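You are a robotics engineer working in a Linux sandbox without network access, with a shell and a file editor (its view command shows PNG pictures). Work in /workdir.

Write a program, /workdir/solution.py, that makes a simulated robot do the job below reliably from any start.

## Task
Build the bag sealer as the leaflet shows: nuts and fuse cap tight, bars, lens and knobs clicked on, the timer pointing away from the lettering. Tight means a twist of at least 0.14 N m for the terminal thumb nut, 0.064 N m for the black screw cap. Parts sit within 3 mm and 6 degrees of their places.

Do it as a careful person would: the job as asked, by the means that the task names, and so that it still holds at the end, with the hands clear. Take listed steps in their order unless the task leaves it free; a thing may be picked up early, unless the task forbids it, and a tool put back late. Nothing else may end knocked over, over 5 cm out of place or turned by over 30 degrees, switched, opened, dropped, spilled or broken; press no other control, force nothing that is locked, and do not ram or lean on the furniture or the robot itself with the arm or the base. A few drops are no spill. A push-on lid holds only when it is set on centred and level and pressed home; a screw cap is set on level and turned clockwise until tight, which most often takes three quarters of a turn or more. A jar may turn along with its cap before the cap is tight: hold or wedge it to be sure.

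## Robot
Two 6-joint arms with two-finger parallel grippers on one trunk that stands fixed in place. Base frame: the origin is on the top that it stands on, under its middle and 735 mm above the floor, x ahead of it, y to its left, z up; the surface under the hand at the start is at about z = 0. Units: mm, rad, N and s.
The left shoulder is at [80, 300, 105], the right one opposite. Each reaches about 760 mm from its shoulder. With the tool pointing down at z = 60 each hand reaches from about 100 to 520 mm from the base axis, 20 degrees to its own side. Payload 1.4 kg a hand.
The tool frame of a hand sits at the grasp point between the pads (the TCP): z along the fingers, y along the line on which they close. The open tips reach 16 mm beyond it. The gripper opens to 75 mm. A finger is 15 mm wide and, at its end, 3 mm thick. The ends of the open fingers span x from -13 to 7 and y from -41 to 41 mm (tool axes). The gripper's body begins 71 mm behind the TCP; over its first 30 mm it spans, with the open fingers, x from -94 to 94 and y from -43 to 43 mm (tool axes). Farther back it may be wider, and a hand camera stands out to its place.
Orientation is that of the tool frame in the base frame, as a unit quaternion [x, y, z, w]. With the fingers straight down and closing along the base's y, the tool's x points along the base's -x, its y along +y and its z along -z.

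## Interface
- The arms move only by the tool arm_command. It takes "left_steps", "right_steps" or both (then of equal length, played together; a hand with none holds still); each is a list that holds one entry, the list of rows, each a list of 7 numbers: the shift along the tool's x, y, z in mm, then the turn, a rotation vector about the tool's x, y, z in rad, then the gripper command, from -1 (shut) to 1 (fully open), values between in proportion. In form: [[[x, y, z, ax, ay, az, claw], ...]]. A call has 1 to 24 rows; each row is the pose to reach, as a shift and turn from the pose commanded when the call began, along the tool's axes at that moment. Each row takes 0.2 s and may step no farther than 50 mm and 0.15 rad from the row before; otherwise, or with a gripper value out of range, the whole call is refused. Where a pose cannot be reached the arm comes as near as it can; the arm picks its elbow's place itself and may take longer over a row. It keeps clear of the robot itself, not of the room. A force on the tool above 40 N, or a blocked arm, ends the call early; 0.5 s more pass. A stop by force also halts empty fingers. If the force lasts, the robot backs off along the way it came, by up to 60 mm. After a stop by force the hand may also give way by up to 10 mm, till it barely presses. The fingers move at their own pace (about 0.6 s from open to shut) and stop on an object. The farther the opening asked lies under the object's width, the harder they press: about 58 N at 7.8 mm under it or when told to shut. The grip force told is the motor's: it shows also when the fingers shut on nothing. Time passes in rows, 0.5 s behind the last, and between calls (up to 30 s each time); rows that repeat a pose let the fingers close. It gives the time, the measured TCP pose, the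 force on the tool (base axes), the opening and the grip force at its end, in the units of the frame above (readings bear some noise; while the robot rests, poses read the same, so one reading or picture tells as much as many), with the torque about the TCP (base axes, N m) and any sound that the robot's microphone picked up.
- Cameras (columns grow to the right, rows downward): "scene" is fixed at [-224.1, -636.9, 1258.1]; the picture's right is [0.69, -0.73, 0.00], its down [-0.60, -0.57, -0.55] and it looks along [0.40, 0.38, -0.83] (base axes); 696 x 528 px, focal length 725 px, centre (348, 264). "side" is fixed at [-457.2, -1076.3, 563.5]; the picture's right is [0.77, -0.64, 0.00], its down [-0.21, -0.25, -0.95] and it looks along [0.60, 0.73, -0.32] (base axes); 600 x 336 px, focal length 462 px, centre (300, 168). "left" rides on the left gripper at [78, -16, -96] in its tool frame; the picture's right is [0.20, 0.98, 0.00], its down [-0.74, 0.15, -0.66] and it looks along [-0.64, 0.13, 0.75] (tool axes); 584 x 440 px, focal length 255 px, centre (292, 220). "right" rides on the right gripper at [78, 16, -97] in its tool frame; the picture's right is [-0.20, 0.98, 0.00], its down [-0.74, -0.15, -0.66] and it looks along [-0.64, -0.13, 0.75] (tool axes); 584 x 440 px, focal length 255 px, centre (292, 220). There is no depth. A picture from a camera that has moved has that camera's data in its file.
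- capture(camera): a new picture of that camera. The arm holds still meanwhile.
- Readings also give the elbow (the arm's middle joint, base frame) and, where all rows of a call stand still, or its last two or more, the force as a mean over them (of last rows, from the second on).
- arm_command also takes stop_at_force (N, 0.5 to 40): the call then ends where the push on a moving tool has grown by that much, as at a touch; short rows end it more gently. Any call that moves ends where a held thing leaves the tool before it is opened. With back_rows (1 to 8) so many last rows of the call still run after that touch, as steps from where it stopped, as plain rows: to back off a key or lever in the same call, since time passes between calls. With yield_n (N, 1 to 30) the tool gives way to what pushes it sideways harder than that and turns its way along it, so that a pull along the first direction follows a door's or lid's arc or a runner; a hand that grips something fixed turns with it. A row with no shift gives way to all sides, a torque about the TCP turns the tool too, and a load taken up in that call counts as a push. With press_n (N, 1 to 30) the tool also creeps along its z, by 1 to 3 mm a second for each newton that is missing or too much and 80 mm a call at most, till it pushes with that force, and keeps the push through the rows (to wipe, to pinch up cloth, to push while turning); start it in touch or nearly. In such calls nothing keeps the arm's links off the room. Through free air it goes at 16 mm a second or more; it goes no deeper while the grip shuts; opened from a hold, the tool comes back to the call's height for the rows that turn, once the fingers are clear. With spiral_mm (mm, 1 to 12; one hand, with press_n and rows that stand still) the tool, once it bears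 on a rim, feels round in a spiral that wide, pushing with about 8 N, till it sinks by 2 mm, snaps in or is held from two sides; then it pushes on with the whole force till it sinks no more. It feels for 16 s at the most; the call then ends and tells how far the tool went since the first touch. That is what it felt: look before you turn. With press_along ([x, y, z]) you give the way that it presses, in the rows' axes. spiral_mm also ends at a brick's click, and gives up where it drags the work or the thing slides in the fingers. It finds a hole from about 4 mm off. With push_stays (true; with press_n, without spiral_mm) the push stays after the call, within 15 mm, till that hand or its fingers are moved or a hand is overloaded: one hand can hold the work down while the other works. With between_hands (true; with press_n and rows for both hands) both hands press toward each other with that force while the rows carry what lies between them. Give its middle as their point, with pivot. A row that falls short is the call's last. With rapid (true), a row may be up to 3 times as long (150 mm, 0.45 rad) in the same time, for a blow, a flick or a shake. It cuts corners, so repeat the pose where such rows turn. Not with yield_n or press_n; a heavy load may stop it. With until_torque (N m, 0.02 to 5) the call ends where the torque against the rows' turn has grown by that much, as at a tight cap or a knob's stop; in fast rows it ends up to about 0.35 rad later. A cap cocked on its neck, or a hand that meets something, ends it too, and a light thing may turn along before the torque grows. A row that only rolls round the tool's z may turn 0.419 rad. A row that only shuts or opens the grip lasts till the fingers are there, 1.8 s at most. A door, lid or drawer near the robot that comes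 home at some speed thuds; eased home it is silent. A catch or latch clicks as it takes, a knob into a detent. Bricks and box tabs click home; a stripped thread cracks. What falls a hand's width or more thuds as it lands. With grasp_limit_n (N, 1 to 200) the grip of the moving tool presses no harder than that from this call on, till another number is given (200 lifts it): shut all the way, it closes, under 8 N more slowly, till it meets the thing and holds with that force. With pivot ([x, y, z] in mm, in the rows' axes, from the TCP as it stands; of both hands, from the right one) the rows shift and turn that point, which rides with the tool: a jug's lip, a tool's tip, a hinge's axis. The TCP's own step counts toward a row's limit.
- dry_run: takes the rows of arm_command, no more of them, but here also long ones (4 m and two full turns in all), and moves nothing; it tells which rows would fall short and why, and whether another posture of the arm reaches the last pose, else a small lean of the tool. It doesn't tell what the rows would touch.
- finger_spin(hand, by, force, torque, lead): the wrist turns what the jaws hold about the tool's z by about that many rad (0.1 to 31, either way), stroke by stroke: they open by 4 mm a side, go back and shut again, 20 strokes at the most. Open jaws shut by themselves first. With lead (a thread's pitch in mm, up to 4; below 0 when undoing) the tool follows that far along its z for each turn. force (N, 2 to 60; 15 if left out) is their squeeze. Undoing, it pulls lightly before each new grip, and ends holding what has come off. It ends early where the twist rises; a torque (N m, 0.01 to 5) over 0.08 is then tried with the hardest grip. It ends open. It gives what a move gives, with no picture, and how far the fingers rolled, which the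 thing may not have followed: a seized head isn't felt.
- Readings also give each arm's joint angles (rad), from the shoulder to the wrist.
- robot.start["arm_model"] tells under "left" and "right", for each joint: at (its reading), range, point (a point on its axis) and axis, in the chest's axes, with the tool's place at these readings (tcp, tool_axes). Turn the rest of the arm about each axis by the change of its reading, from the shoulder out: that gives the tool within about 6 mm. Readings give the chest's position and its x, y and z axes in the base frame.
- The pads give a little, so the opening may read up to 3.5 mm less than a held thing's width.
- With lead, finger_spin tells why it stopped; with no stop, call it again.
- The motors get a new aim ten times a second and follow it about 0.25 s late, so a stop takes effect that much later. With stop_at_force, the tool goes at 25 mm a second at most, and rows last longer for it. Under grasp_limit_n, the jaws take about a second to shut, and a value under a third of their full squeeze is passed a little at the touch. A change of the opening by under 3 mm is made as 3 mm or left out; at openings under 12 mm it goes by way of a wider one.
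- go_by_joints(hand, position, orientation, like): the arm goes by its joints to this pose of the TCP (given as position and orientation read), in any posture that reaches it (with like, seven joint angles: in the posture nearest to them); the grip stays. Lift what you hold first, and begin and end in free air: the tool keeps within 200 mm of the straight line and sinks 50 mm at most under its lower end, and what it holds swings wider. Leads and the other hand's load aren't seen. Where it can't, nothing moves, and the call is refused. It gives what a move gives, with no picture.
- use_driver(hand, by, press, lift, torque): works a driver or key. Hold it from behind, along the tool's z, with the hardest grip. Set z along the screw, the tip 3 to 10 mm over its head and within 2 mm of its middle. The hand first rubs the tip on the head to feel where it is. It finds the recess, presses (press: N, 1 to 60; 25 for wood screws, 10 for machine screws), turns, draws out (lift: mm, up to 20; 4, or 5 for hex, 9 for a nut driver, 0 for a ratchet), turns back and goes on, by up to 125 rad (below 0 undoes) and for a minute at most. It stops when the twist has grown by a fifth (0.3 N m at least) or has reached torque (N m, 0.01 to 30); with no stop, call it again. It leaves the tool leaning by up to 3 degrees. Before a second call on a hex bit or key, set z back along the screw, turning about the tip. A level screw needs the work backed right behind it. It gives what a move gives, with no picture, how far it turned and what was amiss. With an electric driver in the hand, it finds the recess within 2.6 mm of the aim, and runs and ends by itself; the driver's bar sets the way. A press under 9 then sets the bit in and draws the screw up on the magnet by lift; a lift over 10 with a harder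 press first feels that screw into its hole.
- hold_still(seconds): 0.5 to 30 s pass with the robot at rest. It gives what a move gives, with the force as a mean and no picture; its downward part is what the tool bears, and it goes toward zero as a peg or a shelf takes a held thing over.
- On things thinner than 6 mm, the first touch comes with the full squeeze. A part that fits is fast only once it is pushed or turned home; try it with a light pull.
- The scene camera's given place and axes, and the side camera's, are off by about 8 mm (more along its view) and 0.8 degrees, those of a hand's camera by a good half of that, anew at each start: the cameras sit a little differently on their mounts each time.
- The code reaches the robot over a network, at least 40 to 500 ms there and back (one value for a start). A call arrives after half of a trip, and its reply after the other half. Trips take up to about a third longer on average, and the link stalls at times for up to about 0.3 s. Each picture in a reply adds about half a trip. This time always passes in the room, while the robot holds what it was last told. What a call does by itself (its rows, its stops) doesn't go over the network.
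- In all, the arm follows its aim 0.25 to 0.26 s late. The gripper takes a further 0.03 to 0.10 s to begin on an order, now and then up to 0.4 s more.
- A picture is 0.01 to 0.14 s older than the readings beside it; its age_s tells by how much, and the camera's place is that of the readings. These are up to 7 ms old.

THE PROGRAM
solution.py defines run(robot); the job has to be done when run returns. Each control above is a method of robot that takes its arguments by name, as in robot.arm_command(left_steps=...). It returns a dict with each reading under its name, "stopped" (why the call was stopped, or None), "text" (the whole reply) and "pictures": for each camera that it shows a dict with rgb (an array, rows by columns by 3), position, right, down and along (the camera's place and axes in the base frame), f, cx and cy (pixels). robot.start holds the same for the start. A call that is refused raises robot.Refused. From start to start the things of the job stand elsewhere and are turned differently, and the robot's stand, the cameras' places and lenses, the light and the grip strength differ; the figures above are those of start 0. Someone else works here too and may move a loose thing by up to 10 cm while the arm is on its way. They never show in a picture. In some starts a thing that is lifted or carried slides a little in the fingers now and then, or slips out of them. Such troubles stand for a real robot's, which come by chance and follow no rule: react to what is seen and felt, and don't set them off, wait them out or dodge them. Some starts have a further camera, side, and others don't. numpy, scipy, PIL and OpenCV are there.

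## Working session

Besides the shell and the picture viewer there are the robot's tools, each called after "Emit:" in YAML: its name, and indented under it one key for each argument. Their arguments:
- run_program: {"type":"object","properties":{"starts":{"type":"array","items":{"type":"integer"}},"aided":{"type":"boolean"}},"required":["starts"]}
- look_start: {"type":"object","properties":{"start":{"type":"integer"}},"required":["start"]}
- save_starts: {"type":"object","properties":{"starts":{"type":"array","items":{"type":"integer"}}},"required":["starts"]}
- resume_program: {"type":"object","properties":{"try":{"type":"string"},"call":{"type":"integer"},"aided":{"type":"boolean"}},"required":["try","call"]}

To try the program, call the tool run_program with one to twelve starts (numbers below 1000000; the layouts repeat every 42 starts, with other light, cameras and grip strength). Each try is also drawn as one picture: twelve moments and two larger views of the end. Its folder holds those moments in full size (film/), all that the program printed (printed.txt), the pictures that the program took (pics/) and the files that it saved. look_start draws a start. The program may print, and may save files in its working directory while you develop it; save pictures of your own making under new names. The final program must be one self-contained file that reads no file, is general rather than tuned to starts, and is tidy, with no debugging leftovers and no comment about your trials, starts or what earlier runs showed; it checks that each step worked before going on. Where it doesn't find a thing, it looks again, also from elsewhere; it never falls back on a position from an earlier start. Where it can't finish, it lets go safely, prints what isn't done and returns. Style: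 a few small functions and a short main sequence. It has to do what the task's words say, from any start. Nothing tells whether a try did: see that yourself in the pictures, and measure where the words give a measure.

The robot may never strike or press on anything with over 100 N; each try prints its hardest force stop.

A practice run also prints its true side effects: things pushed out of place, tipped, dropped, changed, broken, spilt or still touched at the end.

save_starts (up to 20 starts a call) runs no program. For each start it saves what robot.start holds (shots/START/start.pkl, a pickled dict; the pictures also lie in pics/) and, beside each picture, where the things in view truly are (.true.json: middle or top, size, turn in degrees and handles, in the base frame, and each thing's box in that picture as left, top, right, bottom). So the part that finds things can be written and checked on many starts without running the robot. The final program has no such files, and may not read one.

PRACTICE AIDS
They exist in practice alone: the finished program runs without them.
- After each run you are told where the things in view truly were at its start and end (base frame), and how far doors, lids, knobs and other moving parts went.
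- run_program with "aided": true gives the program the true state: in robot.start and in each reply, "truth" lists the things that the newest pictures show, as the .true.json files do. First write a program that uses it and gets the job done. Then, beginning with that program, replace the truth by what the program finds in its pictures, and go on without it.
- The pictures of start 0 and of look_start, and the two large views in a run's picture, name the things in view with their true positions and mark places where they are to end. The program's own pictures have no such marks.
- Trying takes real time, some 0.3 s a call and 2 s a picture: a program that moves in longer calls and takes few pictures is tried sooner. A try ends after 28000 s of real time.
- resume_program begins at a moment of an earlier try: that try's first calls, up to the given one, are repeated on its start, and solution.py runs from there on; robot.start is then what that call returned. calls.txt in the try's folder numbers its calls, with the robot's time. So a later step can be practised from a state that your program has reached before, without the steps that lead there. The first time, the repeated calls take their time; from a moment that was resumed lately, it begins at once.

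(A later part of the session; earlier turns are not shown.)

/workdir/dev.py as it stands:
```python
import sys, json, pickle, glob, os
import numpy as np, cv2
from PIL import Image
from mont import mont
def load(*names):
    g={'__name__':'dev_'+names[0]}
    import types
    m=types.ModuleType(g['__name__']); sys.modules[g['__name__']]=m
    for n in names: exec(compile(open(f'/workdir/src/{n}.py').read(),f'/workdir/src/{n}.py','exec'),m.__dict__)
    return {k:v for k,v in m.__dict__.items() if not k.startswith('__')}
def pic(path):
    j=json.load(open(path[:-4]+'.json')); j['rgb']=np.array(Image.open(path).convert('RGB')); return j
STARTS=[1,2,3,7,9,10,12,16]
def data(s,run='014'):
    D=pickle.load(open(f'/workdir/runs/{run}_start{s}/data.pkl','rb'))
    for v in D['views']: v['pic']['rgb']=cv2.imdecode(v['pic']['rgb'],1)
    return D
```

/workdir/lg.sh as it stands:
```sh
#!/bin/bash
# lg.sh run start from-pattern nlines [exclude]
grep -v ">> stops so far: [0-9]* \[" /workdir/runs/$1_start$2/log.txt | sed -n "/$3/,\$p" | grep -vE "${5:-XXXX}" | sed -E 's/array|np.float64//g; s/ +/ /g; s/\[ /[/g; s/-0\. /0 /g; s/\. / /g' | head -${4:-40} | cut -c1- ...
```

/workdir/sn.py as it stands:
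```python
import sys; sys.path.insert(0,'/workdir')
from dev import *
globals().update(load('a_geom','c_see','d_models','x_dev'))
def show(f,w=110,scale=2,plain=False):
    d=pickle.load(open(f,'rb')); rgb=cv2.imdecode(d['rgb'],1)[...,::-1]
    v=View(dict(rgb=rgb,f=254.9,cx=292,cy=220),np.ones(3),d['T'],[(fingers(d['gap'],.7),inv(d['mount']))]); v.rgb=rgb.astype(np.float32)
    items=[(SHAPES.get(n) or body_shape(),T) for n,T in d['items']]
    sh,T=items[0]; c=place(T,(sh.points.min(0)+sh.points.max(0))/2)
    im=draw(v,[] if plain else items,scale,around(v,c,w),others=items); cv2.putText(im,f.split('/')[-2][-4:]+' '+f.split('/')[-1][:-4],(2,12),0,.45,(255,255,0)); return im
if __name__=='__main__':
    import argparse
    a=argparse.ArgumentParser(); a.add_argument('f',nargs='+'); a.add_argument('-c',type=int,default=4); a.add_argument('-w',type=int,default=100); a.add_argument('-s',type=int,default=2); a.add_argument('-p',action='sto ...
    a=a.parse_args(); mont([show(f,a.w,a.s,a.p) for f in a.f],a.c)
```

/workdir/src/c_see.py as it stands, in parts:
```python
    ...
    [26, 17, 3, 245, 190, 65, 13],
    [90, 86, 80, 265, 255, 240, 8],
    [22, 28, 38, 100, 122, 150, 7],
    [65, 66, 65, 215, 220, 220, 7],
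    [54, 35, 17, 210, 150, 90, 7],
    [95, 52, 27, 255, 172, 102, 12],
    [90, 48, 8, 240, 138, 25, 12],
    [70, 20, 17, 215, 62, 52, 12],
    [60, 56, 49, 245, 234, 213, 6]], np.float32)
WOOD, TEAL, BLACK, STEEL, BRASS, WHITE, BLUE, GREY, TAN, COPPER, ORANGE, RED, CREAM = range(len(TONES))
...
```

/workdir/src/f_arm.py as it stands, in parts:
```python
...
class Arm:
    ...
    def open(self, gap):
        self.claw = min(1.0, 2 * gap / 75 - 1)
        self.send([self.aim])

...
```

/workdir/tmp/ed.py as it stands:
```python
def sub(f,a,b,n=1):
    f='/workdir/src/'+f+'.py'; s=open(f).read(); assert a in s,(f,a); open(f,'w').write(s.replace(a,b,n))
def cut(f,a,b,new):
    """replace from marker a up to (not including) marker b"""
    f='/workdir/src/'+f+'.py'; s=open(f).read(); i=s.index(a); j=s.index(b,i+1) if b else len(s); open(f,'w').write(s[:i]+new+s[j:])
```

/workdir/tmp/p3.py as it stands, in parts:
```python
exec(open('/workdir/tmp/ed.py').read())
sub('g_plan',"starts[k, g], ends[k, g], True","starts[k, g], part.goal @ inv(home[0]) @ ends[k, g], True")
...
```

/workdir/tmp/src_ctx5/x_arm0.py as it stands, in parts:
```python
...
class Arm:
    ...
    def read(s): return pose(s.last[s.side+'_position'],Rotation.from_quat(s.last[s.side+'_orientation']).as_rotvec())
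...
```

```bash
cd /workdir && cat > tmp/p4.py <<'E'
exec(open('/workdir/tmp/ed.py').read())
sub('c_see',"[90, 86, 80, 265, 255, 240, 8]","[65, 61, 55, 265, 255, 238, 8]")
sub('c_see',"[54, 35, 17, 210, 150, 90, 7]","[27, 18, 8, 210, 150, 88, 7]")
sub('c_see',"[95, 52, 27, 255, 172, 102, 12]","[60, 33, 15, 255, 172, 102, 12]")
sub('c_see',"[90, 48, 8, 240, 138, 25, 12]","[28, 13, 1, 240, 138, 28, 12]")
sub('c_see',"[70, 20, 17, 215, 62, 52, 12]","[22, 3, 2, 215, 62, 52, 12]")
sub('c_see',"[60, 56, 49, 245, 234, 213, 6]","[55, 50, 42, 245, 230, 204, 7]")
E
python3 tmp/p4.py; ./lg.sh 023 0 "== insulator" 130 "settled|stops so far|see h|^ *(nut|bar|cap|lens|timer|spring|fuse|pin|knob|cover|strip|lever|down|bore|still|RES)"
```

```text
== insulator t 0.0 cpu 1
body 0.68 [272 -58.] -84
 way body ['0.701', '0.238']
calibrated 0.7022124915096932
tray 0.72 [378 310.] -87
tray 0.84 [376 -352.] -90
calibrated 0.7463230592664192
 way tray ['0.551', '0.493']
 way tray ['0.663', '0.604']
leaflet 0.78 [518 -44.] [522.1 -43.3]
 insulator 0.86 7 0.71 [360.3 309.1 13.4] 3
plan insulator left take 1.1 on 1.4 direct 2.5 spots 0 contact [-22 0 10.5] tilt -15.0 inset 11
 gap 13.2 width 14 26.1
 measure 0.74 0.74 [0.1 0.3 0.1 0.5 0.1 0.1] 
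 locate 0.74 [-0.2 1.5 1.1 0.6 0.2 0 ]
 measure 0.50 0.53 [-2.2 -0.4 -0.2 1.3 -1.6 2.2] 
 locate 0.71 [0.3 0.7 -0.7 -0.4 -0.1 0 ]
 measure 0.66 0.47 [0 -0.1 0.2 0.6 5.1 0.6] 
 miss [6.3 4 -6.3 7.1 -0.1 8.3] tilt 7.1 t 133.1
 locate 0.70 [0.1 -0.3 -0.4 -0.2 0 -0.2]
 measure 0.50 0.52 [-0.8 -0.3 -0.4 0.1 2.8 1.3] 
 miss [1.6 1.1 0.2 1.7 1.9 -3.7] tilt 1.9 t 149.4
 locate 0.71 [-0.3 -1.5 0 0.1 0.1 0.1]
 measure 0.66 0.51 [-0.1 -0.2 -0.3 0.5 3.9 0.8] 
 miss [0.9 1.4 -1.7 0.9 1.4 0.9] tilt 1.2 t 160.7
 locate 0.71 [-0.4 -0.3 0.1 0.1 -0.1 0.2]
 measure 0.62 0.54 [-0.1 -0.1 0.2 0.4 4.6 0.6] 
 miss [-0.4 0.5 -1.6 -0.4 0.4 2 ] tilt 1.7 t 165.8
 locate 0.72 [0.3 0.7 -0.4 0 -0.2 -0.1]
 measure 0.52 0.54 [-1.1 -0.4 -0.6 -0.5 1.5 1.7] 
 miss [-1 -1.3 1.1 -0.7 0.1 -5.7] tilt 3.4 t 172.4
 lined [-3.6 -3.8 9.1] tilt 0.6 yaw -0.3 F [-2.3 -1.2 -0.9] gap 13.2
 lowered [-3.6 -1.8 6.5] tilt 0.7 yaw 0.0 F [0.4 -0.7 3.7] gap 13.2
 slid [-2.3 -2.4 6.6] tilt 0.3 yaw -0.1 F [4.1 2.1 3.9] gap 13.2
 wiggled [-2 -2.1 6.3] tilt 0.3 yaw -0.4 F [-6.9 -3.1 0.3] gap 13.2
 slid [-2.1 -2.9 6.5] tilt 0.3 yaw -0.5 F [-0.5 -0.2 3.3] gap 13.2
 wiggled [-2.5 -1.7 6.3] tilt 0.4 yaw -0.5 F [-0.4 0 2.8] gap 13.2
 slid [-2.1 -2.5 6.2] tilt 0.3 yaw -0.2 F [-2.4 -2 1.4] gap 13.2
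 locate 0.71 [0.3 0.2 0.6 -0.2 0.2 -0.1]
 measure 0.57 0.57 [0.8 0.1 0.4 0.3 3.7 -0.1] 
 looked [-4.2 -1.5 3.1] tilt 3.1 yaw 1.4 F [-2.4 -2 1.4] gap 13.2
 TRUE insulator (([-5.3, -1.6, 3.9]), 3, (-179.0))
 locate 0.71 [-0.3 -0.2 -0.2 0.2 -0.1 0.1]
 measure 0.52 0.52 [0 -0.1 -0.2 0.4 0.6 0.5] 
 miss [0.2 0.8 1.5 0.3 1.3 -2.1] tilt 1.9 t 204.6
 locate 0.72 [0.1 0.4 -0.3 0 -0.1 -0.1]
 measure 0.52 0.37 [0.3 0 0.2 0.5 1.8 0.3] 
 miss [0.6 0.1 1 0.7 -0.8 0 ] tilt 0.6 t 208.1
 locate 0.72 [0.1 0 -0.2 0 0 -0.1]
 measure 0.51 0.50 [-0.1 -0.1 -0.2 0.3 0.3 0.7] 
 miss [-0.5 -0.1 1.6 -0.4 0.8 -3 ] tilt 2.2 t 216.2
 locate 0.71 [-0.2 -0.6 0.6 0 0.1 0.1]
 measure 0.54 0.60 [-0.4 -0.2 -0.2 0.3 -1.2 1.1] [1.3 0 0 -0.1 3.7 0 ]
 miss [-0.7 1.5 0.3 -0.6 2.6 -2.7] tilt 1.6 t 232.2
 locate 0.72 [-0.2 -0.2 -0.1 0.1 0 0 ]
 measure 0.70 0.73 [0.7 0.2 1.2 0.5 3.1 0 ] 
 miss [0.8 1.4 0.3 1.1 -0.2 9.3] tilt 4.3 t 248.2
 lined [-1 0.1 9.5] tilt 0.4 yaw 0.0 F [2.9 0.6 1.3] gap 13.2
 lowered [-2.1 0.3 4.4] tilt 0.5 yaw 0.1 F [-3.8 -1.7 0.2] gap 13.2
 slid [-1.6 0.8 5.6] tilt 0.4 yaw 0.2 F [5.1 2.5 5.8] gap 13.2
 wiggled [-1.4 0.1 5.2] tilt 0.4 yaw -0.3 F [1.6 0 5.3] gap 13.2
 slid [-1.9 0.5 5.2] tilt 0.3 yaw -0.0 F [-1.9 -0.5 1.9] gap 13.2
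 wiggled [-1.7 -0.2 5 ] tilt 0.3 yaw -0.3 F [3.1 1.3 5.3] gap 13.2
 slid [-2.5 0.7 4.5] tilt 0.3 yaw -0.0 F [1.4 -0.8 3 ] gap 13.2
 locate 0.69 [-0.3 -0.6 0.2 0 -0.2 0.1]
 measure 0.50 0.45 [-0.1 0 0 0 1.6 0.7] 
 looked [-1.4 -0.3 6.6] tilt 2.1 yaw -0.7 F [1.4 -0.8 3 ] gap 13.2
 TRUE insulator (([-3.2, -0.8, 5.9]), 1, (-180.0))
 locate 0.71 [0.6 1.2 -0.3 0 0.1 0 ]
 measure 0.53 0.40 [0.2 0 0 0.1 1.7 0.5] 
 miss [3.2 -0.3 -1.4 3.1 -0.7 -0.1] tilt 0.7 t 281.2
 locate 0.71 [0.2 0.1 0.1 0 0 0 ]
 measure 0.57 0.52 [0.4 0 0 0.2 2.2 0.4] 
 miss [-0.2 0.7 -0.2 -0.2 0.8 0.3] tilt 0.4 t 297.2
 locate 0.72 [-0.8 -1.7 -0.1 0 0 0.1]
 measure 0.64 0.62 [0.4 -0.1 -0.3 0.3 1.9 0.5] 
 miss [-0.7 2 0.2 -0.7 2.5 -0.3] tilt 0.8 t 313.2
 locate 0.72 [0.3 0.9 -0.1 0 -0.2 0 ]
 measure 0.54 0.38 [0.2 0 0 0.1 1.9 0.5] 
 miss [-0.3 -2 0.4 -0.3 -2.7 0.3] tilt 0.4 t 329.4
 locate 0.72 [0.3 0.3 -0.3 0 0.2 0.1]
 measure 0.51 0.38 [0.1 0 0 -0.3 1.4 0.7] 
 miss [0 -1.6 0.9 0 -1.7 0.2] tilt 0.7 t 345.4
 lined [0.3 -0.6 10.7] tilt 1.1 yaw -0.1 F [-0.9 0 -0.2] gap 13.2
 lowered [-0.1 -0.2 5 ] tilt 0.4 yaw -0.1 F [-4.5 -2.6 1.2] gap 13.2
 slid [-0.1 -0.7 5.1] tilt 0.5 yaw -0.0 F [-2.3 -0.8 2.6] gap 13.2
 wiggled [0.1 -0.4 5 ] tilt 0.5 yaw -0.3 F [-0.4 -0.3 4 ] gap 13.2
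 slid [0.5 -1.8 5 ] tilt 0.5 yaw -0.3 F [-0.5 -0.4 2.3] gap 13.2
 wiggled [0.5 -0.7 4.9] tilt 0.5 yaw -0.3 F [-7.2 -2.9 -0.2] gap 13.2
 slid [0.2 -1.3 5.1] tilt 0.4 yaw -0.2 F [-1.3 -0.8 1.5] gap 13.2
 locate 0.71 [-0.1 0.1 0.6 0 -0.1 -0.3]
 measure 0.42 0.51 [-0.7 -0.1 0.1 0.3 1.5 0.7] [-16 -0.3 4 0.8 -2.3 1.9]
 looked [18.4 -1.8 6.7] tilt 4.3 yaw -1.3 F [-1.3 -0.8 1.5] gap 13.2
 TRUE insulator (([-1.2, -1.1, 3.9]), 3, (-180.0))
 locate 0.68 [-1 -1.8 0 0.1 0 0.2]
 measure 0.42 0.41 [-0.1 -0.1 0.4 0.1 0.3 0 ] 
 miss [-5.4 -0.5 -1 -5.4 0.1 -1.6] tilt 0.7 t 378.3
 locate 0.68 [0.8 1.5 -0.2 -0.1 0.1 0 ]
 measure 0.43 0.43 [0 0 0.2 0 0.9 -0.1] 
 miss [-5.4 -2 -0.5 -5.3 -1.9 -2 ] tilt 0.8 t 394.3
 locate 0.69 [-0.1 -0.7 -0.1 0 0 -0.1]
 measure 0.41 0.42 [-1.1 -0.2 0 0.2 -1.2 0.4] 
 miss [-6.8 -1.8 0.1 -6.5 -0.4 -6.6] tilt 3.2 t 410.4
 locate 0.68 [-0.1 -0.4 0.2 0.1 0 0.1]
 measure 0.41 0.37 [-0.8 -0.2 -0.1 0.1 -0.5 0.4] 
 miss [-6.1 -2.3 0.3 -6.1 -1.9 -0.7] tilt 0.7 t 426.6
 locate 0.68 [0.3 0.9 0 -0.1 0 0.1]
 measure 0.43 0.41 [-0.6 0 0.6 0.2 1.1 0 ] 
 miss [-5.9 -2.9 -1.7 -5.9 -3.3 -1.6] tilt 0.3 t 442.6
 lined [6.2 3.8 14 ] tilt 2.1 yaw -0.0 F [-1.1 -0.8 -1.4] gap 13.2
 lowered [6.7 2.5 10.4] tilt 1.7 yaw -0.2 F [-8.2 -4 1.6] gap 13.2
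 slid [6.5 3 10.9] tilt 1.8 yaw -0.0 F [1.8 0.9 2.3] gap 13.2
 wiggled [6.8 2 10.8] tilt 1.8 yaw -0.5 F [-0.2 0.2 3.6] gap 13.2
 slid [6.3 3.2 10.9] tilt 1.8 yaw -0.3 F [-1.5 -0.1 1.7] gap 13.2
 wiggled [6.9 2.1 10.7] tilt 1.9 yaw -0.5 F [0.5 -0.3 4.1] gap 13.2
 slid [6.5 2.5 10.9] tilt 1.8 yaw -0.5 F [-0.1 0.1 2.5] gap 13.2
 locate 0.66 [0 -0.5 0.2 0.1 0.1 -0.2]
 measure 0.34 0.36 [0.7 0 0.8 0.2 1.7 0.5] 
 looked [4.6 2 9.9] tilt 1.2 yaw -0.7 F [-0.1 0.1 2.5] gap 13.2
 TRUE insulator (([-13.8, 2.5, 7.9]), 7, (-178.0))
 locate 0.69 [-0.6 -0.6 -0.5 0 -0.2 0.2]
 measure 0.37 0.39 [-2 -0.2 0.2 0 0.9 0.5] 
 miss [-6.7 -1.5 -1.9 -6.7 -0.7 -4.1] tilt 1.1 t 476.0
 locate 0.67 [0.6 1.4 0.3 0 0 -0.2]
 measure 0.39 0.40 [-3 -0.4 0.1 0.2 -2 1.2] 
 miss [-8.5 -3.3 0.6 -8 -1.5 -8.7] tilt 4.5 t 492.2
 locate 0.68 [-0.4 -0.6 -0.1 0.2 0 0 ]
 measure 0.34 0.27 [1.3 0 0.5 0.2 2.2 0.1] 
 miss [-3 -1.7 -2.4 -3 -3.4 3.2] tilt 2.7 t 508.2
 locate 0.69 [0.2 -0.3 0.3 -0.1 0.1 0.1]
```

```bash
cd /workdir && for s in 0 1 2 3; do grep "settled" runs/023_start$s/log.txt | awk '{print $2}' | sort -n | uniq -c | tr '\n' ' '; echo; done; ./lg.sh 023 0 "== insulator" 400 | grep -E "settled" | head -14; ls runs/023_start0/s0[0-2]*.pkl | tr '\n' ' ' | sed 's#runs/023_start0/##g'; python3 sn.py runs/023_start0/s00[4-9]_m_insulator.pkl -w 200 -s 1 -c 3
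```

```text
      9 0      21 1      29 2      13 3      12 4       6 5       4 6       3 7       3 8      80 9 
     34 0      37 1      12 2      13 3       9 4       3 5       3 6       4 7       6 8      12 9 
     14 0      22 1      24 2      12 3       2 4       4 5       4 6       1 7       2 8      17 9 
     20 0      32 1      16 2       7 3       6 4       3 5       2 6       3 7       2 8       5 9 
 settled 0 0.8 [-1.2 -1.1] extra 
 settled 2 0.2 [-0.3 -0.1] extra 
 settled 9 0.6 [0 -0.5] extra [[3, 3, -3, 10, 1, 2], [0, -4, 3, 0, -4, 0], [-3, 0, 0, -2, -2, -5], [0, 0, 0, -3, -4, -3]]
 settled 7 0.4 [-1.1 -1 ] extra 
 settled 3 0.2 [-1.7 0.5] extra 
 settled 4 0.4 [0.3 0.5] extra 
 settled 9 2.2 [2.6 3.2] extra [[1, 1, 4, -4, 0, -3], [0, 5, 4, 19, 2, 3], [-6, -4, -8, 4, -9, -9], [-1, -3, 0, -3, 5, -6]]
 settled 2 0.4 [1.5 -1.9] extra 
 settled 5 0.3 [1.2 -0.1] extra 
 settled 9 0.9 [-1 -1.1] extra [[0, 0, 4, 0, 2, 0], [1, 2, 0, 8, 3, 1], [-6, -4, -8, 7, -5, -7], [-1, -3, 0, -5, -1, -5]]
 settled 9 1.2 [1.8 2 ] extra [[0, 0, 4, 0, 0, 0], [0, 1, 0, 3, 19, 2], [-6, -4, -8, 24, -5, -10], [-5, -3, 0, -5, 8, 1]]
 settled 9 1.9 [2.1 2.9] extra [[-3, -1, 9, -1, 0, -1], [1, -1, -8, 0, -2, 0], [-4, -8, -4, 24, -8, -13], [-5, -7, 0, -5, 4, -7]]
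 settled 9 3.0 [-0.4 -0.1] extra [[0, 0, 4, 0, 1, 0], [0, 5, -3, -2, 0, 0], [-4, -8, -4, 16, -4, -7], [-7, -7, 0, -5, -4, -13]]
 settled 9 3.0 [0.3 -0.4] extra [[0, 0, 0, 2, 0, 0], [0, 0, 0, 2, 0, 0], [-4, -8, -4, 9, -5, -7], [-7, -7, 0, -7, -2, -10]]
s001_p_insulator.pkl s002_p_insulator.pkl s003_p_insulator.pkl s004_m_insulator.pkl s005_m_insulator.pkl s006_m_insulator.pkl s007_m_insulator.pkl s008_m_insulator.pkl s009_m_insulator.pkl s010_m_insulator.pkl s011_m_insulator.pkl s012_m_insulator.pkl s013_m_insulator.pkl s014_m_insulator.pkl s015_m_insulator.pkl s016_m_insulator.pkl s017_m_insulator.pkl s018_m_insulator.pkl s019_m_insulator.pkl s020_m_insulator.pkl s021_m_insulator.pkl s022_m_insulator.pkl s023_m_insulator.pkl s024_m_insulator.pkl s025_m_insulator.pkl s026_m_insulator.pkl s027_m_insulator.pkl s028_m_insulator.pkl s029_m_insulator.pkl 
```

View /workdir/tmp/m.png

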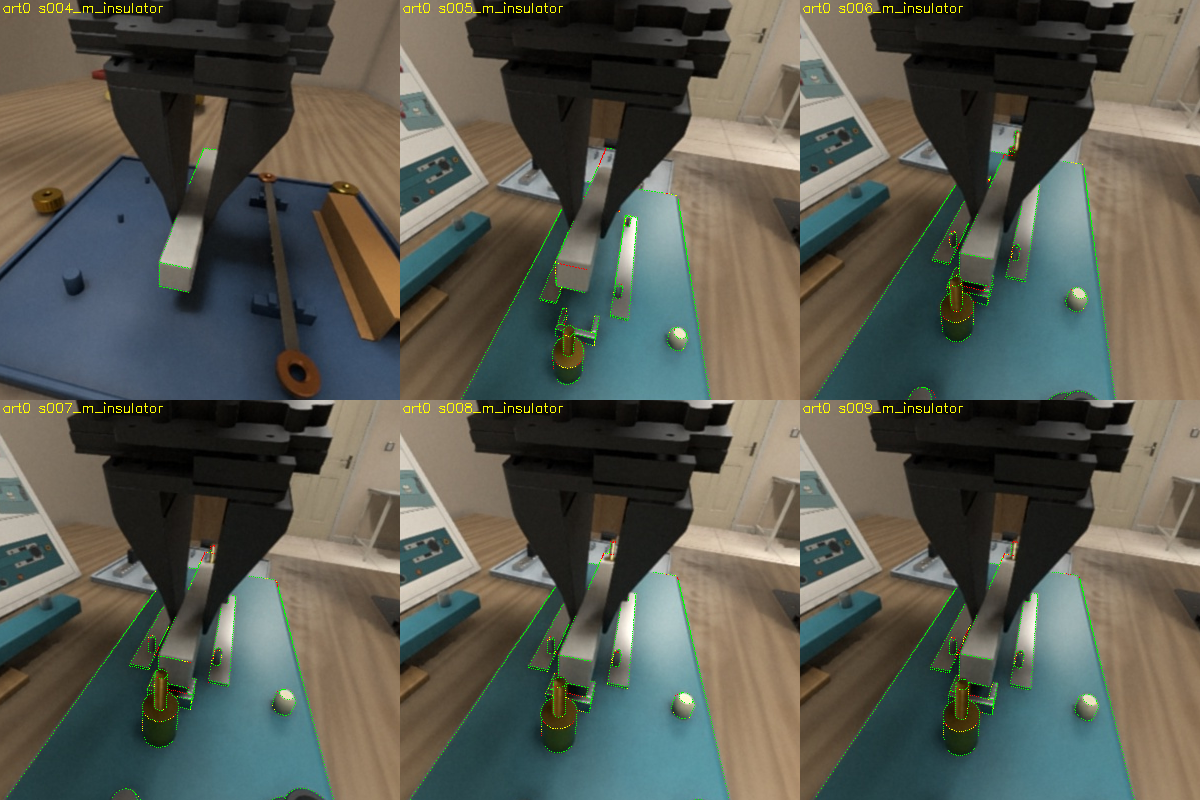

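```bash
cd /workdir && ./lg.sh 023 0 "== bar" 70 "settled|stops so far|see h|locate|wiggled|slid"; ./lg.sh 023 0 "== spring" 22 "settled|stops so far|locate|still|down|bore|RES|calib|tray|leaflet|body"; ./lg.sh 023 0 "== cap" 22 "settled|stops so far|locate|still|down|RES|calib|tray|leaflet|^body"
```

```text
== bar t 2235.2 cpu 161
plan bar right take 0.6 on 1.8 direct 2.4 spots 0 contact [0 0 25] tilt 0.0 inset 11
 gap 8.8 width 9.4 58.1
 measure 0.63 0.64 [0.1 0 0.3 1.8 -0.7 0 ] 
 measure 0.65 0.65 [0 -0.1 0.1 1.1 0 0 ] 
 measure 0.51 0.52 [0.1 -0.1 0 1.5 -0.2 0.1] 
 miss [-1.6 2.3 -2.9 -1.6 2.4 -4 ] tilt 1.4 t 2273.7
 measure 0.50 0.52 [0.7 -0.2 -6.3 -5 3.4 0.5] 
 miss [1.5 -2.4 -11.8 1.7 -2 -4.1] tilt 7.6 t 2289.8
 measure 0.43 0.54 [0 -0.2 -0.1 0.6 0.4 0 ] [2.3 0.2 -12.2 -6.9 -0.5 -0.1]
 miss [1.6 -2.3 -5.3 1.8 -4 -12.2] tilt 3.6 t 2306.0
 measure 0.52 0.54 [0.3 -0.1 -1.2 -1.3 -0.1 -0.4] 
 miss [1.4 -2.8 -8 1.4 -3.6 -8.2] tilt 1.2 t 2322.2
 measure 0.53 0.53 [0.4 0 -0.4 -0.5 -1.1 -0.6] 
 miss [1.5 -2.6 -5.9 1.5 -3 -8.2] tilt 1.4 t 2338.3
 lined [-0.7 2.7 21.7] tilt 0.9 yaw 0.0 F [-1.4 1.5 2.7] gap 8.8
 lowered [-1.8 2 21.6] tilt 0.3 yaw -0.3 F [-1.8 5.8 10.8] gap 8.8
 measure 0.51 0.51 [0.5 0 -1.2 -1.3 -2.1 -0.7] 
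 looked [-0.8 2.7 22.6] tilt 1.3 yaw 0.2 F [-1.9 2.8 -0.3] gap 8.8
 TRUE bar (([-0.7, 0.2, 10.6]), 7, (-1.0))
 measure 0.52 0.52 [0.3 0 -1.2 -1.1 -1.7 -0.5] 
 miss [1 -3.2 -8.8 1 -2.9 -8 ] tilt 0.8 t 2371.7
 measure 0.53 0.51 [0.5 0 -2 -1.8 -1.7 -0.4] 
 miss [1.4 -3.2 -8.5 1.4 -3.1 -9 ] tilt 0.4 t 2387.8
 measure 0.53 0.54 [0.3 -0.1 -1.6 -1.7 -1.3 -0.1] 
 miss [1.5 -3 -8.7 1.5 -2.3 -8.2] tilt 0.3 t 2403.9
 measure 0.49 0.49 [0.4 0 -2 -1.7 -1.3 -0.3] 
 miss [1.7 -1.9 -8.7 1.7 -2.3 -8.9] tilt 0.5 t 2420.1
 measure 0.49 0.50 [-0.3 0.3 -1.6 -3.5 1 -1.3] 
 miss [2 -2.2 -10.8 2 -3.9 -5.8] tilt 2.5 t 2436.3
 lined [-0.3 2.3 22.6] tilt 1.3 yaw 0.1 F [-2.3 2.8 3.1] gap 8.8
 lowered [-0.5 2.2 22.5] tilt 0.8 yaw 0.2 F [-3.6 5.7 10.2] gap 8.8
 measure 0.45 0.45 [0 -0.2 0.5 0 0.6 -0.2] 
 looked [-1.5 -0.3 21.1] tilt 3.7 yaw -1.1 F [-1.3 2.8 0.4] gap 8.8
 TRUE bar (([0.5, 2.1, 11.6]), 10, (-2.0))
 measure 0.48 0.43 [-0.2 -0.2 2.1 1.2 0 -0.4] 
 miss [1.7 1.9 -5.5 1.7 1.5 -5.2] tilt 1.6 t 2469.6
 measure 0.57 0.61 [-0.4 -0.2 2.8 1.3 0.4 -0.6] [-0.5 0.1 6.4 5.3 -6 -1.3]
 miss [1.8 5.2 -4.2 1.8 5.7 -2.4] tilt 1.9 t 2485.8
 measure 0.55 0.61 [-0.4 -0.3 2.1 0.8 0.6 -0.6] [-1.3 -0.2 8.2 5.4 0.2 -0.5]
 miss [1.5 5.1 -4.9 1.5 5.4 -3.6] tilt 1.0 t 2501.9
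 measure 0.54 0.62 [-0.2 -0.3 2.6 0.9 -1.2 -0.9] [-0.8 0 8.8 6.5 -6.9 -1.1]
 miss [-7.4 11.2 10 -6 5.7 -6.2] tilt 10.9 t 2518.9
 measure 0.52 0.54 [0.2 -0.1 -2.7 -3.8 5 -0.1] 
 miss [2.1 -2.3 -8.5 2.4 -1.5 1.1] tilt 6.6 t 2535.1
 lined [-2.9 1.8 16.4] tilt 0.8 yaw 0.2 F [-1.5 2.4 -1.3] gap 8.8
 lowered [-2.7 1.5 15.9] tilt 0.9 yaw 0.2 F [-2.4 4.3 5.8] gap 8.8
 measure 0.61 0.64 [0.6 0 0.6 0.7 -1.3 -0.2] 
 looked [2.7 0.2 4.9] tilt 7.5 yaw 1.3 F [2.2 -3.8 4.2] gap 8.8
 TRUE bar (([-1 , -1.8, 3.6]), 5, (-1.0))
 measure 0.45 0.45 [0.6 0 0.7 1.2 -1.4 0.2] 
 miss [-3.3 0.8 -1.8 -3.3 1.8 -2.7] tilt 0.5 t 2571.5
 measure 0.59 0.63 [0.9 0.2 -0.6 0.1 -0.9 0.1] [-0.9 -0.1 -0.1 -0.7 7.9 1.5]
 miss [-3.8 -2.3 -0.8 -3.8 -2.4 -1.8] tilt 1.6 t 2587.5
 measure 0.55 0.57 [-0.1 -0.3 -2 -2.2 5.3 1.1] 
 miss [-0.4 -3 -7.4 0.2 -0.4 5.1] tilt 6.9 t 2603.6
 measure 0.40 0.46 [0.5 -0.1 0.7 0.8 -1.4 0 ] [-0.9 -0.1 0.8 0.7 6.1 1.5]
 miss [-3.4 3.4 8.7 -2.4 -0.8 -5.1] tilt 7.7 t 2619.9
 measure 0.46 0.49 [0.5 0 0.7 1 -1.5 0.4] 
 miss [-0.9 0.2 -0.9 -0.8 0.9 -1.5] tilt 0.4 t 2636.2
 lined [-1.4 -0.9 16.7] tilt 1.1 yaw -0.2 F [0.1 2 -0.8] gap 8.8
 lowered [-0.7 -1.1 16.7] tilt 0.9 yaw -0.1 F [-3.7 5.2 3.6] gap 8.8
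 measure 0.52 0.52 [0.5 0.1 0.6 1.2 -1.7 0.5] 
 looked [-1.7 -1.6 16.9] tilt 0.8 yaw -0.1 F [1.4 -0.9 4.3] gap 8.8
 TRUE bar (([2.4, 0.9, 15.6]), 8, (-2.0))
 measure 0.57 0.56 [0.6 0 0.6 2 -1.9 1.1] 
 miss [0.4 2 -2.5 0.4 3.1 -1.9] tilt 0.4 t 2668.7
 measure 0.51 0.48 [0.2 -0.2 -3.7 -4.3 4.5 0.4] 
 miss [0.3 -2.2 -11 0.9 -1.9 1.9] tilt 9.1 t 2684.8
 measure 0.62 0.62 [0.5 0.2 0 0.4 -1.5 0.1] 
== spring t 3146.1 cpu 202
plan spring left take 0.5 on 0.6 direct 1.1 spots 0 contact [0 0 31] tilt -15.0 inset 7
TROUBLE the left arm has no free way
plan spring left take 0.5 on 0.6 direct 1.1 spots 0 contact [0 0 31] tilt -15.0 inset 7
TROUBLE the left arm has no free way
plan spring left take 0.5 on 0.6 direct 1.1 spots 0 contact [0 0 31] tilt -15.0 inset 7
TROUBLE the left arm has no free way
plan spring left take 0.5 on 0.6 direct 1.1 spots 0 contact [0 0 31] tilt -15.0 inset 7
TROUBLE the left arm has no free way
plan spring left take 0.5 on 0.6 direct 1.1 spots 0 contact [0 0 31] tilt -15.0 inset 7
TROUBLE the left arm has no free way
plan spring left take 0.5 on 0.6 direct 1.1 spots 0 contact [0 0 31] tilt -15.0 inset 7
 see h40 [66.3] [-0.7 0.1 1.4 0.2 0 0 ] miss [10.2 -0.7 38.5 -0.1 -0.2 0 ]
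 see h14 [65.7 65.1] [0 0 1.5 0.2 -0.1 0 ] miss [3.7 -0.8 14.8 0.2 0 0.2]
 see h0 [65.3 64.8 68.4] [1 -0.5 0.2 -0.2 -0.4 0 ] miss [0.1 0.4 0.8 0.9 -0.3 -0.6]
 gap 17.4 width 17 13.8
 measure 0.62 0.62 [-1 0.1 -0.1 0 0.3 0 ] 
 measure 0.60 0.57 [-0.5 0.2 -0.9 0.5 -0.8 0 ] 
 measure 0.56 0.56 [-0.6 0.1 -0.7 -1.1 -0.4 0.2] 
 miss [0.6 -2.6 -0.1] tilt 1.8 t 3674.7
 measure 0.55 0.56 [-0.6 0.1 -0.6 -1.4 -0.7 0.3] 
 miss [-0.4 0.7 -0.1] tilt 1.0 t 3678.2
== cap t 3974.4 cpu 309
plan cap right take 2.1 on 9.8 direct inf spots 171 contact [0 0 20] tilt -97.5 inset 11
 see h40 [72.8] [1.2 -0.7 -1.6 -0.1 -0.9 0 ] miss [5.6 -0.2 38.7 0.1 -1.3 0.2]
 see h14 [73.8 73.7] [1.2 0 -0.9 -0.4 -1.8 0 ] miss [2.2 0 14.7 -0.4 -1.3 0 ]
 bore cap [67.2 0 ]
 see h0 [73.8 74.1 69.5] [0.9 0 -0.8 -0.3 -2 0 ] miss [-0.9 -0.9 -0.5 -0.3 -0.3 -0.1]
 gap 22.0 width 23 25.7
 measure 0.66 0.68 [-0.3 -0.3 -0.5 -0.3 -1.3 -0.9] 
 measure 0.64 0.65 [-0.2 -0.3 -0.6 -0.3 -0.2 -0.7] 
 TRUE cap (([299.8, -95.6, -70.2]), 90, (-127.0))
plan cap right take 2.1 on 3.5 direct 5.6 spots 0 contact [0 0 20] tilt -52.5 inset 11
 >> right hand out of reach, approached as far as the arm can: row 8 (row 8: the arm would meet the robot's body; short by 5.0 mm and 0.087 rad) []
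TROUBLE the right arm was stopped: out of reach
 bore cap [165.6 0 ]
plan cap right take 2.1 on 3.5 direct 5.6 spots 0 contact [0 0 20] tilt -52.5 inset 11
 see h40 [76.7] [-0.4 1.7 -0.2 1.1 -0.1 0 ] miss [-22.7 3.1 34 -2.6 0.6 2.4]
 >> right hand out of reach, approached as far as the arm can: row 1 (row 1: the arm would meet the robot's body; short by 4.0 mm and 0.017 rad) []
TROUBLE the right arm was stopped: out of reach
 bore cap [171.1 0 ]
plan cap right take 2.1 on 3.5 direct 5.6 spots 0 contact [0 0 20] tilt -52.5 inset 11
 see h40 [76.2] [0.6 -1 -0.4 0.6 -0.1 0 ] miss [-23.6 -0.5 33.6 -2.1 0.4 1.6]
 >> right hand out of reach, approached as far as the arm can: row 2 (row 2: the arm would meet the robot's body; short by 4.0 mm and 0.0 rad) []
```

```bash
cd /workdir && ./lg.sh 023 1 "^stroke" 50 "settled|stops so far|locate" | sed -E 's/gap //; s/torque/T/' ; echo; grep -B8 -A1 "TROUBLE the left arm was stopped" runs/023_start2/log.txt | grep -v settled | cut -c1-250; grep -B6 -A1 "TROUBLE the right arm was stopped" runs/023_start3/log.txt | cut -c1-200
```

```text
stroke left 180.0 lean 8
 TRUE nut (([-0.4, 0 , 5.6]), 0, (142.0))
 stroke 30 19.9 29.1 T [-0.11, -0.28, 0.07] F [2.7, -3.2, 3.1] lag [4.7 -8 10 20.9 -23.4 -42.3] t 291.4
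 TRUE nut (([-0.4, 0 , 4.6]), 0, (-31.0))
 stroke 30 19.9 29.7 T [-0.08, -0.29, 0.05] F [0.5, -1.9, 2.1] lag [3.7 -7.4 7.8 23.1 -23.7 -45 ] t 304.6
 TRUE nut (([-0.4, 0 , 4.6]), 0, (157.0))
 stroke 30 19.9 28.4 T [-0.05, -0.25, 0.1] F [2.2, -2.1, 3.1] lag [2 -9.3 9.3 21.2 -28 -46.3] t 321.0
 TRUE nut (([-0.4, 0 , 4.6]), 0, (-13.0))
 stroke 30 19.9 29.1 T [-0.07, -0.27, 0.1] F [2.5, -1.5, 0.2] lag [6.4 -8.4 7.8 22.1 -23.2 -43.4] t 334.0
 TRUE nut (([-0.4, 0 , 3.6]), 0, (174.0))
 stroke 30 19.9 26.0 T [-0.06, -0.26, 0.09] F [2.0, -1.7, 1.3] lag [4.4 -7.7 8.3 22.5 -25.7 -44.1] t 348.9
 TRUE nut (([-0.4, 0 , 3.6]), 0, (2.0))
 stroke 30 19.9 27.3 T [-0.05, -0.28, 0.06] F [2.5, -4.1, 1.0] lag [4.7 -10 7.8 21.5 -27.6 -46.3] t 362.1
 TRUE nut (([-0.4, 0 , 2.6]), 0, (-168.0))
 stroke 30 19.9 29.6 T [0.0, -0.3, 0.08] F [1.5, -1.7, 1.8] lag [4.8 -9.6 8.7 19.5 -24.6 -31.9] t 376.9
 TRUE nut (([-0.4, 0 , 2.6]), 0, (22.0))
 stroke 30 19.9 29.3 T [-0.11, -0.25, 0.06] F [3.7, -2.9, 1.2] lag [5.4 -7.5 4.9 26 -21.6 -41.8] t 396.4
 TRUE nut (([-0.4, 0 , 2.6]), 0, (-150.0))
 stroke 30 19.9 27.7 T [-0.07, -0.23, 0.08] F [1.1, -1.5, 1.0] lag [6.1 -7.1 8 22.6 -21.5 -42.8] t 409.7
 TRUE nut (([-0.4, 0 , 1.6]), 0, (37.0))
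 stroke 30 19.9 29.3 T [-0.05, -0.24, 0.1] F [2.7, -2.2, 0.7] lag [4 -7 5 25.5 -27.7 -45.6] t 422.7
 TRUE nut (([-0.4, 0 , 1.6]), 0, (-132.0))
 stroke 30 19.9 29.0 T [-0.11, -0.26, 0.06] F [1.7, -1.8, 1.3] lag [5.5 -6.8 5.7 24.4 -25.5 -43.1] t 435.8
 TRUE nut (([-0.4, 0 , 1.6]), 0, (55.0))
 stroke 30 19.9 29.0 T [-0.09, -0.22, 0.08] F [3.1, -0.4, 2.1] lag [6.7 -5.8 15.1 14.3 -23.4 -42 ] t 453.6
 TRUE nut (([-0.4, 0 , 0.6]), 0, (-118.0))
 stroke 30 19.9 28.1 T [0.02, -0.1, 0.34] F [1.2, -1.8, 1.7] lag [4.8 -8.5 8.1 31.7 -13.4 -66.3] t 466.8
 TRUE nut (([-0.4, 0 , 0.6]), 0, (118.0))
 stroke 30 19.9 28.8 T [0.0, -0.13, 0.28] F [2.2, -3.6, 2.9] lag [4.7 -9.2 7.7 32.3 -13.1 -60.8] t 480.1
 TRUE nut (([-0.4, 0 , 0.6]), 0, (116.0))
 stroke 30 19.9 27.2 T [0.01, -0.11, 0.26] F [2.1, -3.5, 1.4] lag [4.3 -10.9 8 31.5 -14.9 -61 ] t 493.1
 TRUE nut (([-0.4, 0 , 0.6]), 0, (114.0))
 stroke 45 19.9 49.6 T [0.02, -0.21, 0.38] F [1.8, -2.7, 3.9] lag [5.4 -4.1 12.2 29.8 -17 -78.7] t 512.2
 TRUE nut (([-0.4, 0 , 0.6]), 0, (99.0))
 stroke 58 19.9 50.2 T [0.01, -0.25, 0.38] F [2.5, -2.5, 1.3] lag [4 -13.4 10.8 32.3 -18.7 -83.9] t 525.1
 TRUE nut (([-0.4, 0 , 0.6]), 0, (97.0))
== nut t 533.5 cpu 75
plan nut left take 2.1 on 0.8 direct 3.0 spots 0 contact [0 0 10] tilt -15.0 inset 11
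 see h40 [58.6] [-1.4 2.8 0.4 0 0 0 ] miss [12 5.1 38.8 -0.5 0.3 -0.2]
 see h14 [59.3 58.6] [-2.1 3.2 0.7 0.1 -0.3 0 ] miss [3.9 0 13.2 0 -0.3 0.1]
 see h0 [58.8 58.6 60.2] [-1.5 3.6 1 0.1 -0.5 0 ] miss [-0.2 -0.2 0.1 -0.1 -0.6 0.1]
 19.5 width 20.7 28.8
 measure 0.58 0.56 [-0.8 -0.5 1 0 -0.9 0 ] 
 measure 0.56 0.54 [-0.8 -0.5 0.9 0.3 0.3 -0.1] 
 measure 0.55 0.53 [-0.9 -0.5 1.1 0.1 0.1 0 ] 
 miss [-0.1 1.6 1.7] tilt 0.2 t 561.5
 measure 0.55 0.52 [-0.9 -0.5 1.1 0 0.1 0 ] 
 miss [-0.1 0.2 1.7] tilt 0.5 t 563.3
 lined [0.1 -0.4 16 ] tilt 0.9 F [-1.5 -0.6 -0.9] 19.5
 lowered [0.5 -1.5 12 ] tilt 0.6 F [-3 1.1 -0.1] 19.5

    see h40 [63.4] [ 1.4 -0.7  0.4 -0.  -0.3 -0. ] miss [18.1  0.7 34.7  0.1 -0.7  0.1]
    see h14 [64.4 62.7] [ 2.1 -0.8  0.6 -0.2 -0.2 -0. ] miss [ 6.7  0.8 13.1 -0.1 -0.2 -0.4]
    see h0 [63.3 64.  59.6] [ 1.9  0.2  0.2 -0.  -0.1  0.1] miss [ 0.5  1.2  1.9 -0.3  0.4 -0.1]
  gap 19.5 width 20.7 26.4
    measure 0.63 0.65 [ 0.3  0.1 -0.2 -0.   0.1 -0. ] 
      >> stopped in row 9 (left hand): the held thing left the tool; the commanded pose is now the measured one []
TROUBLE the left arm was stopped: stopped in row 9 (left hand): the held thing left the tool; the commanded pose is now the measured one
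body 0.66 [280. -28.] -93
    settled 1 0.6 [1.2] extra 
  stroke 30 gap 20.0 26.3 torque [0.22, -0.04, 0.27] F [5.2, 3.6, 2.6] lag [ -2.1 -19.   20.5   7.7  -7.6  54.7] t 841.6
  TRUE nut (array([-0.4, -0.5,  0.6]), 0, np.float64(130.0))
    settled 3 0.3 [0.2] extra 
  stroke 30 gap 19.8 25.8 torque [0.24, 0.01, 0.29] F [6.8, 4.3, 2.7] lag [ -3.1 -15.7  16.5  15.7 -10.4  72.6] t 860.0
      >> right hand out of reach, approached as far as the arm can: row 1 (row 1: the arm can't take that pose from this posture; short by 0.0 mm and 0.07 rad) []
TROUBLE the right arm was stopped: out of reach
body 0.68 [314. 116.] -93
```

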